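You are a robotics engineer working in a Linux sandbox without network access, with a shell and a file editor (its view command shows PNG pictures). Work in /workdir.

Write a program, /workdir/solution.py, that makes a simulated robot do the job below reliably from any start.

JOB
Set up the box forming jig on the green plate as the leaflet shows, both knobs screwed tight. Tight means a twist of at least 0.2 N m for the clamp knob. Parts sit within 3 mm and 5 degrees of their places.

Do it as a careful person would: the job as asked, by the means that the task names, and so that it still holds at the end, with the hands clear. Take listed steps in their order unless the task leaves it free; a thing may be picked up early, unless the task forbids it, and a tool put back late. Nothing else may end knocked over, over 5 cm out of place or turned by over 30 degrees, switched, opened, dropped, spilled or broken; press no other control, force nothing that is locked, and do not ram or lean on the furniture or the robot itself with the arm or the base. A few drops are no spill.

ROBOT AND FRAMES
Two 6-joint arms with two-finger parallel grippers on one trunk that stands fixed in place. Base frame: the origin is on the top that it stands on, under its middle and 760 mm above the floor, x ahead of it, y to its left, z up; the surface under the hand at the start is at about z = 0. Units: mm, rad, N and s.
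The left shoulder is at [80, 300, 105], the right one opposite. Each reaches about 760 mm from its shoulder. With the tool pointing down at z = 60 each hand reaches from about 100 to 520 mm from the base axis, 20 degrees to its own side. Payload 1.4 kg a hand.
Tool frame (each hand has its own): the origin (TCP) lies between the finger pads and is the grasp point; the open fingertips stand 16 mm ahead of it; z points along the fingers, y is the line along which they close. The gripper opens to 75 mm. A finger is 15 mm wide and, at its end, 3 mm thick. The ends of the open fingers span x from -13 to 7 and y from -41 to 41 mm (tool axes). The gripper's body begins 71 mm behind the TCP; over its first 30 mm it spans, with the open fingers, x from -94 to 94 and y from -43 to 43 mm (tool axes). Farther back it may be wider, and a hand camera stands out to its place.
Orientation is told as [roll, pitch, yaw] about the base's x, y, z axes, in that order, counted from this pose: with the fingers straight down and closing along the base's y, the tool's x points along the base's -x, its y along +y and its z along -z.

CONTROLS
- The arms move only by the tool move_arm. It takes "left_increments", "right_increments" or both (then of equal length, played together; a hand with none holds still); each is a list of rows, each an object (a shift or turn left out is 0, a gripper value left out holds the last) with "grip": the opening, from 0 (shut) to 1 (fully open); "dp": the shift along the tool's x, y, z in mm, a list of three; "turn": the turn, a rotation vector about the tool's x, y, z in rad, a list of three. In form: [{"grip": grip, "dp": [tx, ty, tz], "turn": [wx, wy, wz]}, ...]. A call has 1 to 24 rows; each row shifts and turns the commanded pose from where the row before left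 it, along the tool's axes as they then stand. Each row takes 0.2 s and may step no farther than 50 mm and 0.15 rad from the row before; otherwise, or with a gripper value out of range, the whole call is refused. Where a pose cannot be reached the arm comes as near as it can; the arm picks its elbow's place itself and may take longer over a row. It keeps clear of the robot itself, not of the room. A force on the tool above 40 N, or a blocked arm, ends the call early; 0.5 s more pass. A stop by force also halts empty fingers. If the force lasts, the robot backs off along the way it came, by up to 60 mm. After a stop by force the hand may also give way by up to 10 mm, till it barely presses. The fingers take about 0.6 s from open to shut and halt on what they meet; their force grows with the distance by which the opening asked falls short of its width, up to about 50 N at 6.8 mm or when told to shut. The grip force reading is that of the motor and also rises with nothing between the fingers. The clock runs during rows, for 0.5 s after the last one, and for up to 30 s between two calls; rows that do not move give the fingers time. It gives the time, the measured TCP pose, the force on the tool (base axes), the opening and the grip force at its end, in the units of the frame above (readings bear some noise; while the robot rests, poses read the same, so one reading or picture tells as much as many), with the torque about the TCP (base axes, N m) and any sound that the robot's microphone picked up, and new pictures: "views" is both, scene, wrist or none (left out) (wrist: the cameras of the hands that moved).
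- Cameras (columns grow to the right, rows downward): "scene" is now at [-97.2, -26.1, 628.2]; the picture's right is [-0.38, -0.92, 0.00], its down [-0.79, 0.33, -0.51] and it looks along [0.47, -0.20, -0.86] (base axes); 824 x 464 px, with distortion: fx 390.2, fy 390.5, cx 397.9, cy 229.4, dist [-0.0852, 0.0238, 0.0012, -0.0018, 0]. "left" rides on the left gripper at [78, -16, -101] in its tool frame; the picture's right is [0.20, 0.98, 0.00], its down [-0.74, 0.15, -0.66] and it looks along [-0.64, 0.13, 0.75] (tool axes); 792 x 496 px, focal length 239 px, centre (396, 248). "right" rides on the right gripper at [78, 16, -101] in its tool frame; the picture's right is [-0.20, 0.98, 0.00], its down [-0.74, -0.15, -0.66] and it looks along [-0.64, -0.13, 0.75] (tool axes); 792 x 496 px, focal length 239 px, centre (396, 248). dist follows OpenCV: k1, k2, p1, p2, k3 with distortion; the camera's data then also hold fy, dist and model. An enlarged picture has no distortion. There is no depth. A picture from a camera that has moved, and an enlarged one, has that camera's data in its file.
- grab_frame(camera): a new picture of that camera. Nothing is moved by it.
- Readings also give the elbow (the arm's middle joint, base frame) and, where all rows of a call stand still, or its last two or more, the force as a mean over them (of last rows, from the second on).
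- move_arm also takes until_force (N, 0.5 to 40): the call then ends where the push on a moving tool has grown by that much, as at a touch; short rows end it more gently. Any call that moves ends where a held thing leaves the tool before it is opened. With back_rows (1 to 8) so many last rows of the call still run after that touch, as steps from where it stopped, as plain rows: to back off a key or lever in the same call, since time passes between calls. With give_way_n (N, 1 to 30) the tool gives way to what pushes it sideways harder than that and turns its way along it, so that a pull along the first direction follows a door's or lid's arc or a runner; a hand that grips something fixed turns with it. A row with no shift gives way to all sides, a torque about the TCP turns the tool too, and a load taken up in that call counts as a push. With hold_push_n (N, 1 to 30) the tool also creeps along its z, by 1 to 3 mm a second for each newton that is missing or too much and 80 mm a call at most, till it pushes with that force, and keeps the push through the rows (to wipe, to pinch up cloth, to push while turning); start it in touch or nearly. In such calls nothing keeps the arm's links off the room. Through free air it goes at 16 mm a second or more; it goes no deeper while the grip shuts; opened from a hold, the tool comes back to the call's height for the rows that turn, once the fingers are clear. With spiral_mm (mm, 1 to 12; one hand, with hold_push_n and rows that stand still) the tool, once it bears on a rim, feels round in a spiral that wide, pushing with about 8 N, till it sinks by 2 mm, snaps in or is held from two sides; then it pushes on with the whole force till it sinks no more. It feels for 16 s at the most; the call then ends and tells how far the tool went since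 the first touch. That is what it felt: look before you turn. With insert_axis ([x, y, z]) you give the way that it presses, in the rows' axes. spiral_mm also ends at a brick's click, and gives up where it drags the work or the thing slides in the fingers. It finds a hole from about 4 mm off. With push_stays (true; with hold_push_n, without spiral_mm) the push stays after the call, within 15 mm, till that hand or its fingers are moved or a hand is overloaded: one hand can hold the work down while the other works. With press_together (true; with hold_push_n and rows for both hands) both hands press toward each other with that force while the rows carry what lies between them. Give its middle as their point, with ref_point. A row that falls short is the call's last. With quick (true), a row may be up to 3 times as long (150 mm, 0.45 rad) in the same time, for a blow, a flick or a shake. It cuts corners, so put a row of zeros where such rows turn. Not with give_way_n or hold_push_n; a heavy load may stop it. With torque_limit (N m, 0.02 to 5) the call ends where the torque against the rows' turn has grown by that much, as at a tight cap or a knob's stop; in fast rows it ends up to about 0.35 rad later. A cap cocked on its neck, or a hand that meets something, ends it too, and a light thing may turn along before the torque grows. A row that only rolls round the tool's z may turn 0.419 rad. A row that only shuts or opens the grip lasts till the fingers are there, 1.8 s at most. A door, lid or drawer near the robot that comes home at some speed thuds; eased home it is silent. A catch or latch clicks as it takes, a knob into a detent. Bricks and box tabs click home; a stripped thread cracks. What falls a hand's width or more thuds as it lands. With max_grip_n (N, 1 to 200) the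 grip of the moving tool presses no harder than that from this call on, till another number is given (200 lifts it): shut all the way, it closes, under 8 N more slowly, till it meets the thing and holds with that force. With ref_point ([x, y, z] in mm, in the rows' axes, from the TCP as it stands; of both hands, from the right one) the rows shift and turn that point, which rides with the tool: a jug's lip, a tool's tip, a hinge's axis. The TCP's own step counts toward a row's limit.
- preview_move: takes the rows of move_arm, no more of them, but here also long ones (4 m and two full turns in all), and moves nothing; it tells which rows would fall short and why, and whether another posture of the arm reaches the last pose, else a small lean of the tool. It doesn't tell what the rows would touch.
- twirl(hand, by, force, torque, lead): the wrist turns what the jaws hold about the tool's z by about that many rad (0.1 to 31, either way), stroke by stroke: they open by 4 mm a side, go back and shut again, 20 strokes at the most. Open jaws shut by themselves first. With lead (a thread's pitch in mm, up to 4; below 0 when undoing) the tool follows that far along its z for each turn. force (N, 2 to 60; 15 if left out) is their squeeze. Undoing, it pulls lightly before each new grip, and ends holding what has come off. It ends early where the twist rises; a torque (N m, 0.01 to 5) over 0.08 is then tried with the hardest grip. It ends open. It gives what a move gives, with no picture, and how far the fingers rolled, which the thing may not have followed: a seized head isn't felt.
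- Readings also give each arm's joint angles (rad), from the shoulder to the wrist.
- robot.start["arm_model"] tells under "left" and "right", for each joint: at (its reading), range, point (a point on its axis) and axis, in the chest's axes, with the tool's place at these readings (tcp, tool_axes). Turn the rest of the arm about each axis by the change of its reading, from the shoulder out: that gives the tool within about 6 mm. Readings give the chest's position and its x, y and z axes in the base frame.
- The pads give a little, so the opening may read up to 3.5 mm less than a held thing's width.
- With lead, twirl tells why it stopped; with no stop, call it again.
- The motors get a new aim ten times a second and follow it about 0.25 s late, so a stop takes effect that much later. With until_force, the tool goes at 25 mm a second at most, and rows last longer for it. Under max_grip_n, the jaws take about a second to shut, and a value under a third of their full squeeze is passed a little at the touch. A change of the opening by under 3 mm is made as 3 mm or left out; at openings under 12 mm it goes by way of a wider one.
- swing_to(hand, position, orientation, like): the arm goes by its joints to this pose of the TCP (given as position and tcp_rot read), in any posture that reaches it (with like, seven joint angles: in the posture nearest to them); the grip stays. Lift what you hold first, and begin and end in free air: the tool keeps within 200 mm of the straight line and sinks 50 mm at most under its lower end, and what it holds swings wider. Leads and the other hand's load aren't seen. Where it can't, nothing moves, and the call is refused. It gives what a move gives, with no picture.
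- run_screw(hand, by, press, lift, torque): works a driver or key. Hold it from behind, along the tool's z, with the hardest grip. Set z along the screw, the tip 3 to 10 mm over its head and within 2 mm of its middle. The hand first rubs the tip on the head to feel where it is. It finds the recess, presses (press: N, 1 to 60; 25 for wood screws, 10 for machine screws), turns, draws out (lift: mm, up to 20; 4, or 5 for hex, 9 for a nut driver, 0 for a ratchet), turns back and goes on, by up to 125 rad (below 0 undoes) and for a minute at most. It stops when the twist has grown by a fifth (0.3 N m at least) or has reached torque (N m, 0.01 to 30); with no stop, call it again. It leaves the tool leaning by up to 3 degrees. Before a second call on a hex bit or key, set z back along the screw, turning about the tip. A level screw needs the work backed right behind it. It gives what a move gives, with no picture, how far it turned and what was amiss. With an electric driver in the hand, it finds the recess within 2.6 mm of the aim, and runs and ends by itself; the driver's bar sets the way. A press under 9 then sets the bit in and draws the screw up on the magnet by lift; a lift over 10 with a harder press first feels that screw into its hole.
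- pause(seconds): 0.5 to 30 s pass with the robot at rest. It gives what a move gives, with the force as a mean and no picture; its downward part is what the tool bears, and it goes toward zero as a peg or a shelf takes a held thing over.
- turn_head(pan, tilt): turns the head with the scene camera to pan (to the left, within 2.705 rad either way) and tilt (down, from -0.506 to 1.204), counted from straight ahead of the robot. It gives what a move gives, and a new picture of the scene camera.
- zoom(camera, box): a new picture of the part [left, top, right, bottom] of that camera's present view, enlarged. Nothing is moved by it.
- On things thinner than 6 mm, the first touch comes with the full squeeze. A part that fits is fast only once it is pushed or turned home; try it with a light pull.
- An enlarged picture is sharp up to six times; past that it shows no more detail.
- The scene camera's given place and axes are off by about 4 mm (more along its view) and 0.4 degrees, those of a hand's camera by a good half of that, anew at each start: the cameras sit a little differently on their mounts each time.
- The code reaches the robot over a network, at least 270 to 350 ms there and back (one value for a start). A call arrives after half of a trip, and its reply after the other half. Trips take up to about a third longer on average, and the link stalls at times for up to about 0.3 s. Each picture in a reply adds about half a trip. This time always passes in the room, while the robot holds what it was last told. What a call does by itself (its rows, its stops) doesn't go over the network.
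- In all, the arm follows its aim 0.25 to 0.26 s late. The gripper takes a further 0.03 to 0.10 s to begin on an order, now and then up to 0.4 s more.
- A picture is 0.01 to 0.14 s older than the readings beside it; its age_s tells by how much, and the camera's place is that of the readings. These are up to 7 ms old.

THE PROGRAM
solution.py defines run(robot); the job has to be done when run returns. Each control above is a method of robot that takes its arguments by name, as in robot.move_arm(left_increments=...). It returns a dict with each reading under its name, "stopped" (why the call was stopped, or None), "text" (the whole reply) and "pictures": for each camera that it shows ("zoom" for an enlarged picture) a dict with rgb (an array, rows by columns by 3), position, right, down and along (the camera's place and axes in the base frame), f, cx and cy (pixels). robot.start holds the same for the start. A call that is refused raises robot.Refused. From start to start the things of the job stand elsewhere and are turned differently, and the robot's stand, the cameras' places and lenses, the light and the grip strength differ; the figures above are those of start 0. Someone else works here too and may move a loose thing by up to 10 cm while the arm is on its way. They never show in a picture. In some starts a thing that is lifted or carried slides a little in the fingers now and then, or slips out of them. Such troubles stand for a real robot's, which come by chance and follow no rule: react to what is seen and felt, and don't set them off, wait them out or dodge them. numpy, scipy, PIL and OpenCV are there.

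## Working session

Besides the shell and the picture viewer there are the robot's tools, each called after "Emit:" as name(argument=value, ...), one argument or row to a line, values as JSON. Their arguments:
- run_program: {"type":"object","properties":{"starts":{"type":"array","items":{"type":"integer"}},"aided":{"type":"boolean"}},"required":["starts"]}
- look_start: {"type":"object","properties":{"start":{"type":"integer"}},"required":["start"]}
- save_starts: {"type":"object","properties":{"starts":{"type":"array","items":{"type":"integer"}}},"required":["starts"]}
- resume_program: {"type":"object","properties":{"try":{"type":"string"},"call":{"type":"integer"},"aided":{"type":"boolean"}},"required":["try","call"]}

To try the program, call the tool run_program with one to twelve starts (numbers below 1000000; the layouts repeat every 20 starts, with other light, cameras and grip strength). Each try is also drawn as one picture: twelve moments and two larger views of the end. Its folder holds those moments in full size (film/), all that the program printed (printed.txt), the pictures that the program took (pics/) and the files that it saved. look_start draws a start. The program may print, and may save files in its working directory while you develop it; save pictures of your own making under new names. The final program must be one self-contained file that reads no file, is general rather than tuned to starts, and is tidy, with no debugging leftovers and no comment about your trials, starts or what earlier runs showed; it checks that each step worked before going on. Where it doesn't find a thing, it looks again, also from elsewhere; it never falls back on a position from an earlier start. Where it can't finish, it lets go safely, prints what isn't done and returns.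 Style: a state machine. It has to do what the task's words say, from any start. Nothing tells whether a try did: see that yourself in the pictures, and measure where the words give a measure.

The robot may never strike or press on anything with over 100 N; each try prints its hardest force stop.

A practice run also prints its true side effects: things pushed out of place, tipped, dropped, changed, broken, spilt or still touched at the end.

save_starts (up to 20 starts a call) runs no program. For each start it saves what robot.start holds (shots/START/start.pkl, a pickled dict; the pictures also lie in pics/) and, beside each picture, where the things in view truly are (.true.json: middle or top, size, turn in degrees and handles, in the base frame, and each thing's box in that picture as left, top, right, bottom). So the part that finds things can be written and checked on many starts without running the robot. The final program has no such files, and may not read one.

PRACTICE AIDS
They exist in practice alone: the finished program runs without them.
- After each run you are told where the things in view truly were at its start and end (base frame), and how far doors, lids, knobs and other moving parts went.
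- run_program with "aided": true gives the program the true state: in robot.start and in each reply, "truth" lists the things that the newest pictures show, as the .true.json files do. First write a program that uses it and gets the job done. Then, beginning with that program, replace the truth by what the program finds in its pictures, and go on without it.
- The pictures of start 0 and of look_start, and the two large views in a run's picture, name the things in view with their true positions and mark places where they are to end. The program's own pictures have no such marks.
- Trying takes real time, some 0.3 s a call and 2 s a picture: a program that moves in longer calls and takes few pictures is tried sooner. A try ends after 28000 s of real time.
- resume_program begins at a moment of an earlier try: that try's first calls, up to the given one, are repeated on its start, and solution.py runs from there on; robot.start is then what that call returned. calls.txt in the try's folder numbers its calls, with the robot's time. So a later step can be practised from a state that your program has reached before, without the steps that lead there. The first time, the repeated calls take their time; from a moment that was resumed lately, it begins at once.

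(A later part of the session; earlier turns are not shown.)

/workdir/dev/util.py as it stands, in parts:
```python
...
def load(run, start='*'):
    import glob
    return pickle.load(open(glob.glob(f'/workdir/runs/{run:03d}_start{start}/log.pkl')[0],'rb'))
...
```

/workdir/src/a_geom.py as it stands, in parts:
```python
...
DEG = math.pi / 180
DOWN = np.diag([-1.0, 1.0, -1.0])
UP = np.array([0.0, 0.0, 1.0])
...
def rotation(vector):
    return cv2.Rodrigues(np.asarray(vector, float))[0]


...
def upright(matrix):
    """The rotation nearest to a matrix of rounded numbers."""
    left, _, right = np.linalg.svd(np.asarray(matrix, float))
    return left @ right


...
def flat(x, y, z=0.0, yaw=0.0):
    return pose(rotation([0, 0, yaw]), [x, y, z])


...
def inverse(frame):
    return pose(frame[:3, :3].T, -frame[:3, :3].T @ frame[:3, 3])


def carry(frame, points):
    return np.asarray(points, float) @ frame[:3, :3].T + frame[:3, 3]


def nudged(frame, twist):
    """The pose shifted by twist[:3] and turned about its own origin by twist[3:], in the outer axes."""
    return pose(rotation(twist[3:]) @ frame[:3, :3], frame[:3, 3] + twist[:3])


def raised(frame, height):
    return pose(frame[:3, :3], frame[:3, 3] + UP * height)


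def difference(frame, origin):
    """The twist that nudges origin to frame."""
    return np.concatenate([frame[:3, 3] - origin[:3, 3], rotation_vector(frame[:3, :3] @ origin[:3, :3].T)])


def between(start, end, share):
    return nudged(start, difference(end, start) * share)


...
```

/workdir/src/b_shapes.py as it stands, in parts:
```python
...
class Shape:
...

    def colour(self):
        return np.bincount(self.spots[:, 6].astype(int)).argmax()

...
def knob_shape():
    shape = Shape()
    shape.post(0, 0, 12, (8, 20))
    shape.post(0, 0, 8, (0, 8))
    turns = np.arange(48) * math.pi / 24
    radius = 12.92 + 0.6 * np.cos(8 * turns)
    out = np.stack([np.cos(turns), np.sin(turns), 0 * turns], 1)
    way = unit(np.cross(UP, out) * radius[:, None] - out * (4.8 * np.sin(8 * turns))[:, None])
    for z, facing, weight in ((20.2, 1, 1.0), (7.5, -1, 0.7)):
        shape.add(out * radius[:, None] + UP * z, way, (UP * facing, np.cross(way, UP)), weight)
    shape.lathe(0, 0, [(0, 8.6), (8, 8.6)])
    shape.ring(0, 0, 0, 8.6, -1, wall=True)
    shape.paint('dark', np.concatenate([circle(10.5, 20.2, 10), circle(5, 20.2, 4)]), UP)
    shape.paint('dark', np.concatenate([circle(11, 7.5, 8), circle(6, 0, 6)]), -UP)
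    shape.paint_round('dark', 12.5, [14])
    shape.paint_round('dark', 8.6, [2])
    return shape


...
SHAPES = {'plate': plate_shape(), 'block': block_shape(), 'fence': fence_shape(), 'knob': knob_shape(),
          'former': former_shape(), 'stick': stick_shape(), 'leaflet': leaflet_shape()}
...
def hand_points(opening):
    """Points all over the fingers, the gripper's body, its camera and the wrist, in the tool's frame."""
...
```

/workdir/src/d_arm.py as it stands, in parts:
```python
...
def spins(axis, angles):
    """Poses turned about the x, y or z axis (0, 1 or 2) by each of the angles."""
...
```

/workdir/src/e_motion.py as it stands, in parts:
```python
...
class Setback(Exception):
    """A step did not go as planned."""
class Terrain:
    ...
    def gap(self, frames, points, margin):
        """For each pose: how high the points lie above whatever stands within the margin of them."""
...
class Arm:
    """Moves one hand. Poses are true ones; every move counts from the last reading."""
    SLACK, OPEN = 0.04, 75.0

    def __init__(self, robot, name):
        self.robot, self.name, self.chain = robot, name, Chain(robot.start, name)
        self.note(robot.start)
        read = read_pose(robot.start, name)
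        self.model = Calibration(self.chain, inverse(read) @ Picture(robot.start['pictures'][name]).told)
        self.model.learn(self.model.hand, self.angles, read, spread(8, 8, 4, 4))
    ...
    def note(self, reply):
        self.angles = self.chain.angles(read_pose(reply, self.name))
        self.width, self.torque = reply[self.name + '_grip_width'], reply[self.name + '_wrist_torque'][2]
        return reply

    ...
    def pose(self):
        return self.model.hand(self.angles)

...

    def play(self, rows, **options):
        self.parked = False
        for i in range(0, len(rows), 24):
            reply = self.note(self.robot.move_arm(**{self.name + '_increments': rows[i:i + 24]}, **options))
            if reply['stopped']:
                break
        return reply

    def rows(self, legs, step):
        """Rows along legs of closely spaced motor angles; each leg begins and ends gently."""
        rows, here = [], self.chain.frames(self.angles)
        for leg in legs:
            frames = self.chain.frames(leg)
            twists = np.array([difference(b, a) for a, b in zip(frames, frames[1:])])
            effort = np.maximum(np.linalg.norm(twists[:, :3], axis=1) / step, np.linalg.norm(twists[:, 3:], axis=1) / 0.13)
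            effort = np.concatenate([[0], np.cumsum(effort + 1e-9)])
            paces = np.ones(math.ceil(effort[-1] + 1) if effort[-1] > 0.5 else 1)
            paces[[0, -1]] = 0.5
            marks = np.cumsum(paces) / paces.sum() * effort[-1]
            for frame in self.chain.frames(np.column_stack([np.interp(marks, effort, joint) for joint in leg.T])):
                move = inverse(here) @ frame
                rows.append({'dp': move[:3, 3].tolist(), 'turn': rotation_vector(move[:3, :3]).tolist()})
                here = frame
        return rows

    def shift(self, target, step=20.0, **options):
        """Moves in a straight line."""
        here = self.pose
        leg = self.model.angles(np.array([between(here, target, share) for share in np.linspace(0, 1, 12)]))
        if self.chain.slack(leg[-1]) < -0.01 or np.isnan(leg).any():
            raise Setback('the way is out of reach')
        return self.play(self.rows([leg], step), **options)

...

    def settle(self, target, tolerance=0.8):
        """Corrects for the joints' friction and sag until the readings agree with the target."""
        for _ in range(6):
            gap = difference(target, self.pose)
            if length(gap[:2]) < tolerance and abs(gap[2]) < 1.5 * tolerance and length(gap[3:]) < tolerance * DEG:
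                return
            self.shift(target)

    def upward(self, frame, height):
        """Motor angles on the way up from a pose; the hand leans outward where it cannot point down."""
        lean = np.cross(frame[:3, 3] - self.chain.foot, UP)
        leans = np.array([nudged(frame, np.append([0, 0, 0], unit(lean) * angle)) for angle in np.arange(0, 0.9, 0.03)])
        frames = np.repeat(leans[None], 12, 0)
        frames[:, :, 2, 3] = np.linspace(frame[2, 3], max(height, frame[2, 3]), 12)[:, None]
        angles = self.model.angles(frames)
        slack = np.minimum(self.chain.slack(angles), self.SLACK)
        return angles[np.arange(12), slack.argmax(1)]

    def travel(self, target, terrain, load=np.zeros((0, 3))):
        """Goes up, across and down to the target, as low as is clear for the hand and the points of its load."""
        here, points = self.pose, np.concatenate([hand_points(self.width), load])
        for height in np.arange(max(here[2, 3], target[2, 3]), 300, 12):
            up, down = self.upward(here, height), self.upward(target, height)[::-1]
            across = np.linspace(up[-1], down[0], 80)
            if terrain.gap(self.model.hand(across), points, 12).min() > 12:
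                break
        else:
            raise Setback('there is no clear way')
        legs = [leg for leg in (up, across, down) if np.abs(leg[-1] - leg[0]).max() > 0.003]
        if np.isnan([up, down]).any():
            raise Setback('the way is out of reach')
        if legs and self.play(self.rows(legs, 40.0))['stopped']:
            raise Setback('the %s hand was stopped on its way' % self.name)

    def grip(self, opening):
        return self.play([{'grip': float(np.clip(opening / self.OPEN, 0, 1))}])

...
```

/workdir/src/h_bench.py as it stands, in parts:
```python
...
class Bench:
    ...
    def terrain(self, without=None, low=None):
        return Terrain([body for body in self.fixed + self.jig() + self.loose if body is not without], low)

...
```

```bash
cd /workdir && cat > src/g_plan.py <<'E'


# ---------------------------------------------------------------- choosing grasps

X, Y = np.eye(3)[:2]
# Middle between the jaws, line along which they close, width, how far that middle lies ahead of the TCP, cost.
PINCHES = {'block': [((0, 13, 15), X, 44, 10, 0), ((13, 0, 15), Y, 44, 10, 0), ((-10, 13, 15), Y, 18, 10, 1),
                     ((13, -10, 15), X, 18, 10, 1), ((-8, 13, 15), UP, 30, 10, 1), ((13, -8, 15), UP, 30, 10, 1),
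                     ((13, 13, 15), UP, 30, 10, 1)],
           'fence': [((0, 0, 12), Y, 30, 9, 0), ((25, 0, 12), Y, 30, 9, 2), ((0, 0, 12), UP, 24, 9, 0),
                     ((25, 0, 12), UP, 24, 9, 2)],
           'knob': [((0, 0, 14), Y, 26, 6.5, 0)],
           'former': [((0, 0, 35), Y, 20, 6, 0)],
           'stick': [((0, 0, 87), Y, 20.5, 9, 0), ((0, 0, 58), Y, 15.5, 9, 1)]}
# In how many turns about its upright axis a part looks and works the same.
SYMMETRY = {'block': 1, 'fence': 2, 'knob': 8, 'former': 2, 'stick': 24}
PLAY, LIFT = 11.0, 40.0


def lift_for(shape, frame, tools):
    """How far the hand has to rise from a grasp to be clear of the part."""
    return np.maximum(LIFT, carry(frame, shape.corners)[:, 2].max() + 24 - tools[..., 2, 3])


class Grasps:
    """All the ways to take one kind of part: poses of the tool in the part's frame, with widths and costs."""

    def __init__(self, kind):
        self.shape, rows = SHAPES[kind], []
        self.turns = spins(2, np.arange(SYMMETRY[kind]) * 2 * math.pi / SYMMETRY[kind])
        for point, axis, width, depth, cost in PINCHES[kind]:
            first, hand = X if axis is UP else UP, hand_points(width + 6)
            for pitch, side, shallower in itertools.product(np.arange(24) * 15 * DEG, (-1, 1), (0, 4)):
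                along = rotation(axis * pitch) @ first
                frame = pose(np.column_stack([np.cross(side * axis, along), side * axis, along]),
                             point - along * (depth + shallower))
                points = carry(frame, hand)
                if all((points @ planes[:, :3].T + planes[:, 3]).max(1).min() > 2 for planes, *_ in self.shape.solids):
                    rows.append((frame, width, cost / 2 + shallower / 4))
        self.frames, self.widths, self.base = (np.array(column) for column in zip(*rows))

    def costs(self, arm, frame, terrain, twist=0.0):
        """For each turn of the part at this pose and each grasp, the cost to this arm; infinite where it cannot be made.

        With a twist, the hand has to point down and be able to turn that far clockwise.
        """
        tools = (frame @ self.turns)[:, None] @ self.frames
        steep = np.arccos(np.clip(-tools[..., 2, 2], -1, 1))
        costs, fair = np.full(steep.shape, np.inf), steep < (5 if twist else 58) * DEG
        lifted, twisted = tools[fair], tools[fair] @ flat(0, 0, 0, twist)
        lifted[:, 2, 3] += lift_for(self.shape, frame, lifted)
        slack = np.zeros(steep.shape)
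        slack[fair] = np.min([arm.slack(each) for each in (tools[fair], lifted, twisted)], 0)
        for width in np.unique(self.widths):
            chosen, points = (slack > 0.06) & (self.widths == width), hand_points(width + PLAY)
            fingers, body = points[points[:, 2] > -40], points[points[:, 2] <= -40]
            tight = np.minimum(terrain.gap(tools[chosen], fingers, 2), terrain.gap(tools[chosen], body, 6) - 4)
            roomy = np.minimum(terrain.gap(tools[chosen], fingers, 6), terrain.gap(tools[chosen], body, 15) / 6)
            costs[chosen] = 3 * np.clip(1 - slack[chosen] / 0.25, 0, 1) + 0.7 * np.clip(3.5 - roomy, 0, 3.5) \
                + np.where(tight > 1.0, 0, np.inf)
        return costs + self.base + (steep / (30 * DEG)) ** 2


GRASPS = {kind: Grasps(kind) for kind in PINCHES}


class Transfer:
    """One carrying of a part: by which arm, in which grasp, to which pose, and to which slot of the jig if to any."""

    def __init__(self, cost, part, arm, grasp, width, target, slot):
        self.cost, self.part, self.arm, self.grasp, self.width = cost, part, arm, grasp, width
        self.target, self.slot, self.source, self.tries = target, slot, part.pose, 0

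    def hover(self, frame):
        tool = frame @ self.grasp
        return raised(tool, lift_for(self.part.shape, frame, tool))


def first_transfer(part, places, arms, source, terrain):
    """The first carrying on the cheapest way to a slot. Places are pairs of a pose and its slot, or None for a stage."""
    grasps, regrip = GRASPS[part.kind], 8.0
    putting = np.array([[grasps.costs(arm, frame, terrain, slot.twist if slot else 0) for arm in arms]
                        for frame, slot in places])
    taking = np.array([grasps.costs(arm, part.pose, source) for arm in arms])
    for arm, costs in zip(arms, taking):
        alike = ((part.pose @ grasps.turns)[:, None] @ grasps.frames * arm.pose)[..., :3, :3].sum((2, 3))
        costs += 0.6 if arm.parked else 0.15 * np.arccos(np.clip((alike - 1) / 2, -1, 1))
    table = putting.min(2)
    rest = np.array([0.0 if slot else np.inf for _, slot in places])
    for _ in range(3):
        rest = np.minimum(rest, regrip + (table + (table + rest[:, None, None]).min(0)).min((1, 2)))
    totals = taking.min(1) + table + rest[:, None, None]
    place, hand, i = np.unravel_index(totals.argmin(), totals.shape)
    taken, put = grasps.turns[taking[hand, :, i].argmin()], grasps.turns[putting[place, hand, :, i].argmin()]
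    return Transfer(totals[place, hand, i], part, arms[hand], taken @ grasps.frames[i], grasps.widths[i],
                    places[place][0] @ put @ inverse(taken), places[place][1])


def widest_stroke(arms, centre, terrain):
    """The arm, the first yaw and the span of the best clockwise stroke of a hand that points down at this point."""
    yaws, options = np.arange(72) * 5 * DEG, []
    tools = pose(None, centre) @ spins(2, yaws) @ pose(DOWN)
    for arm in arms:
        slack = np.minimum(arm.slack(tools), arm.slack(pose(None, UP * 25) @ tools))
        slack[terrain.gap(tools, hand_points(42), 2) < 0.5] = -1
        for steps in (32, 24, 16):
            least = np.min([np.roll(slack, i) for i in range(steps + 1)], 0)
            if least.max() > 0.05:
                options.append((steps + 5 * min(least.max(), 0.4) - 2 * arm.parked, arm, yaws[least.argmax()], steps * 5 * DEG))
    if not options:
        raise Setback('no hand can turn the knob')
    return max(options, key=lambda option: option[0])[1:]
E
python - <<'E'
p='/workdir/src/b_shapes.py'; s=open(p).read()
s=s.replace('''    radius = 12.92 + 0.6 * np.cos(8 * turns)
''','''    radius = 12.92 - 0.6 * np.cos(8 * turns)
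''').replace("np.cross(UP, out) * radius[:, None] - out * (4.8","np.cross(UP, out) * radius[:, None] + out * (4.8")
s=s.replace('''    def colour(self):''','''    def points(self):
        return np.concatenate([self.corners, self.lines[::3, :3]])

    def colour(self):''')
open(p,'w').write(s)

p='/workdir/src/e_motion.py'; s=open(p).read()
s=s.replace('''    """Moves one hand. Poses are true ones; every move counts from the last reading."""''','''    """Moves one hand. Poses are true ones. Each move adds to the motors' aim what the last reading still lacks."""''')
s=s.replace('''    def play(self, rows, **options):
        self.parked = False
        for i in range(0, len(rows), 24):
            reply = self.note(self.robot.move_arm(**{self.name + '_increments': rows[i:i + 24]}, **options))
            if reply['stopped']:
                break
        return reply
''','''    def play(self, rows, **options):
        """Runs the rows and tells whether the torque limit ended them; any other stop is a setback."""
        self.parked = False
        for i in range(0, len(rows), 24):
            stopped = self.note(self.robot.move_arm(**{self.name + '_increments': rows[i:i + 24]}, **options))['stopped']
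            if stopped and 'torque_limit' in options and 'torque' in stopped:
                return True
            if self.load and self.width < self.load.width - 7:
                self.load = None
                raise Setback('the part has left the %s hand' % self.name)
            if stopped:
                raise Setback(stopped)
        return False
''')
s=s.replace('''    def rows(self, legs, step):
        """Rows along legs of closely spaced motor angles; each leg begins and ends gently."""
        rows, here = [], self.chain.frames(self.angles)
''','''    def rows(self, legs, step):
        """Rows along legs of closely spaced motor angles; each leg begins and ends gently."""
        if any(np.isnan(leg).any() or self.chain.slack(leg[-1]) < -0.01 for leg in legs):
            raise Setback('the way is out of reach')
        rows, here = [], self.chain.frames(self.angles)
''')
a=s.index('    def shift(self'); b=s.index('    def settle(self')
s=s[:a]+'''    def shift(self, target, step=20.0, turn=0.0, **options):
        """Moves in a straight line; turn is the part of the rotation that goes the long way round the upright."""
        here, untwisted = self.pose, swivelled(target, -turn)
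        frames = [swivelled(between(here, untwisted, share), turn * share) for share in np.linspace(0, 1, 30)]
        return self.play(self.rows([self.model.angles(np.array(frames))], step), **options)

    def nudge(self, height):
        """Raises or lowers the aim; the soft joints turn what the hand cannot follow into a push."""
        self.shift(raised(self.pose, height), 6.0)

    def swivel(self, turn, **options):
        return self.shift(swivelled(self.pose, turn), turn=turn, **options)

'''+s[b:]
s=s.replace('''        legs = [leg for leg in (up, across, down) if np.abs(leg[-1] - leg[0]).max() > 0.003]
        if np.isnan([up, down]).any():
            raise Setback('the way is out of reach')
        if legs and self.play(self.rows(legs, 40.0))['stopped']:
            raise Setback('the %s hand was stopped on its way' % self.name)
''','''        self.play(self.rows([leg for leg in (up, across, down) if not np.abs(leg[-1] - leg[0]).max() < 0.003], 40.0))
''')
s=s.replace('''    def travel(self, target, terrain, load=np.zeros((0, 3))):
        """Goes up, across and down to the target, as low as is clear for the hand and the points of its load."""
        here, points = self.pose, np.concatenate([hand_points(self.width), load])
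''','''    def travel(self, target, terrain):
        """Goes up, across and down to the target, as low as is clear for the hand and its load."""
        here, points = self.pose, hand_points(self.width)
        if self.load:
            points = np.concatenate([points, carry(self.load.pose, self.load.shape.points())])
''')
s=s.replace("        return self.play([{'grip'","        self.play([{'grip'")
s=s.replace('''        frames[:, :, 2, 3] = np.linspace(frame[2, 3], max(height, frame[2, 3]), 12)[:, None]
        angles = self.model.angles(frames)
        slack = np.minimum(self.chain.slack(angles), self.SLACK)
''','''        frames[:, :, 2, 3] = np.linspace(frame[2, 3], max(height, frame[2, 3]), 12)[:, None]
        angles = self.model.angles(frames)
        slack = self.chain.slack(angles)
        slack = np.minimum(slack, min(self.SLACK, slack[0, 0]))
''')
open(p,'w').write(s)

p='/workdir/src/a_geom.py'; s=open(p).read()
s=s.replace('''def difference(frame''','''def swivelled(frame, angle):
    return nudged(frame, np.array([0, 0, 0, 0, 0, angle]))


def difference(frame''')
open(p,'w').write(s)
E
sed -n '/def settle/,$p' src/e_motion.py; python - <<'E'
import json,glob
for n in (17,3,8,13):
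    for t in json.load(open(f'/workdir/shots/{n}/pics/000_scene.true.json'))['things']:
        if t.get('tilt'): print(n,t)
E
```

```text
    def settle(self, target, tolerance=0.8):
        """Corrects for the joints' friction and sag until the readings agree with the target."""
        for _ in range(6):
            gap = difference(target, self.pose)
            if length(gap[:2]) < tolerance and abs(gap[2]) < 1.5 * tolerance and length(gap[3:]) < tolerance * DEG:
                return
            self.shift(target)

    def upward(self, frame, height):
        """Motor angles on the way up from a pose; the hand leans outward where it cannot point down."""
        lean = np.cross(frame[:3, 3] - self.chain.foot, UP)
        leans = np.array([nudged(frame, np.append([0, 0, 0], unit(lean) * angle)) for angle in np.arange(0, 0.9, 0.03)])
        frames = np.repeat(leans[None], 12, 0)
        frames[:, :, 2, 3] = np.linspace(frame[2, 3], max(height, frame[2, 3]), 12)[:, None]
        angles = self.model.angles(frames)
        slack = self.chain.slack(angles)
        slack = np.minimum(slack, min(self.SLACK, slack[0, 0]))
        return angles[np.arange(12), slack.argmax(1)]

    def travel(self, target, terrain):
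        """Goes up, across and down to the target, as low as is clear for the hand and its load."""
        here, points = self.pose, hand_points(self.width)
        if self.load:
            points = np.concatenate([points, carry(self.load.pose, self.load.shape.points())])
        for height in np.arange(max(here[2, 3], target[2, 3]), 300, 12):
            up, down = self.upward(here, height), self.upward(target, height)[::-1]
            across = np.linspace(up[-1], down[0], 80)
            if terrain.gap(self.model.hand(across), points, 12).min() > 12:
                break
        else:
            raise Setback('there is no clear way')
        self.play(self.rows([leg for leg in (up, across, down) if not np.abs(leg[-1] - leg[0]).max() < 0.003], 40.0))

    def grip(self, opening):
        self.play([{'grip': float(np.clip(opening / self.OPEN, 0, 1))}])

    def park(self, terrain):
        """Swings out to its own side, clear of the other arm and of the scene camera's view."""
        if not self.parked:
            swung = flat(*self.chain.foot, self.outward * 88 * DEG)
            self.travel(swung @ pose(rotation([0, -25 * DEG, 0]) @ DOWN, [390, 0, 190]), terrain)
            self.parked = True
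17 {'name': 'clamp knob', 'centre': [177.0, -228.0, 14.0], 'size': [28.0, 28.0, 21.0], 'yaw': 87.0, 'tilt': 90, 'foot_top_z': [-6.0, 33.0], 'box': [472, 269, 489, 285]}
3 {'name': 'corner block', 'centre': [189.0, 151.0, 23.0], 'size': [44.0, 44.0, 30.0], 'yaw': 126.0, 'tilt': 15, 'foot_top_z': [0.0, 45.0], 'box': [256, 255, 299, 285]}
8 {'name': 'corner block', 'centre': [182.0, 74.0, 21.0], 'size': [44.0, 44.0, 30.0], 'yaw': -100.0, 'tilt': 14, 'foot_top_z': [0.0, 42.0], 'box': [266, 304, 297, 333]}
8 {'name': 'former block', 'centre': [396.0, -452.0, 33.0], 'size': [178.0, 108.0, 50.0], 'yaw': -147.0, 'tilt': 1, 'foot_top_z': [7.0, 60.0], 'box': [435, 127, 522, 188]}
8 {'name': 'box blank', 'centre': [427.0, 319.0, 15.0], 'size': [108.0, 178.0, 1.0], 'yaw': -134.0, 'tilt': 1, 'foot_top_z': [14.0, 16.0], 'box': [86, 273, 137, 306]}
8 {'name': 'box blank', 'centre': [394.0, 332.0, 14.0], 'size': [108.0, 178.0, 1.0], 'yaw': -140.0, 'tilt': 1, 'foot_top_z': [12.0, 15.0], 'box': [83, 300, 127, 325]}
8 {'name': 'box blank', 'centre': [442.0, 268.0, 16.0], 'size': [108.0, 178.0, 1.0], 'yaw': -130.0, 'tilt': 1, 'foot_top_z': [14.0, 17.0], 'box': [114, 205, 208, 289]}
13 {'name': 'corner block', 'centre': [191.0, 150.0, 24.0], 'size': [44.0, 44.0, 30.0], 'yaw': 169.0, 'tilt': 22, 'foot_top_z': [0.0, 47.0], 'box': [222, 287, 254, 318]}
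13 {'name': 'corner block', 'centre': [185.0, 54.0, 22.0], 'size': [44.0, 44.0, 30.0], 'yaw': 61.0, 'tilt': 14, 'foot_top_z': [0.0, 43.0], 'box': [275, 269, 306, 300]}
13 {'name': 'box blank', 'centre': [442.0, 318.0, 16.0], 'size': [108.0, 178.0, 1.0], 'yaw': -130.0, 'tilt': 1, 'foot_top_z': [14.0, 17.0], 'box': [81, 178, 178, 269]}
```

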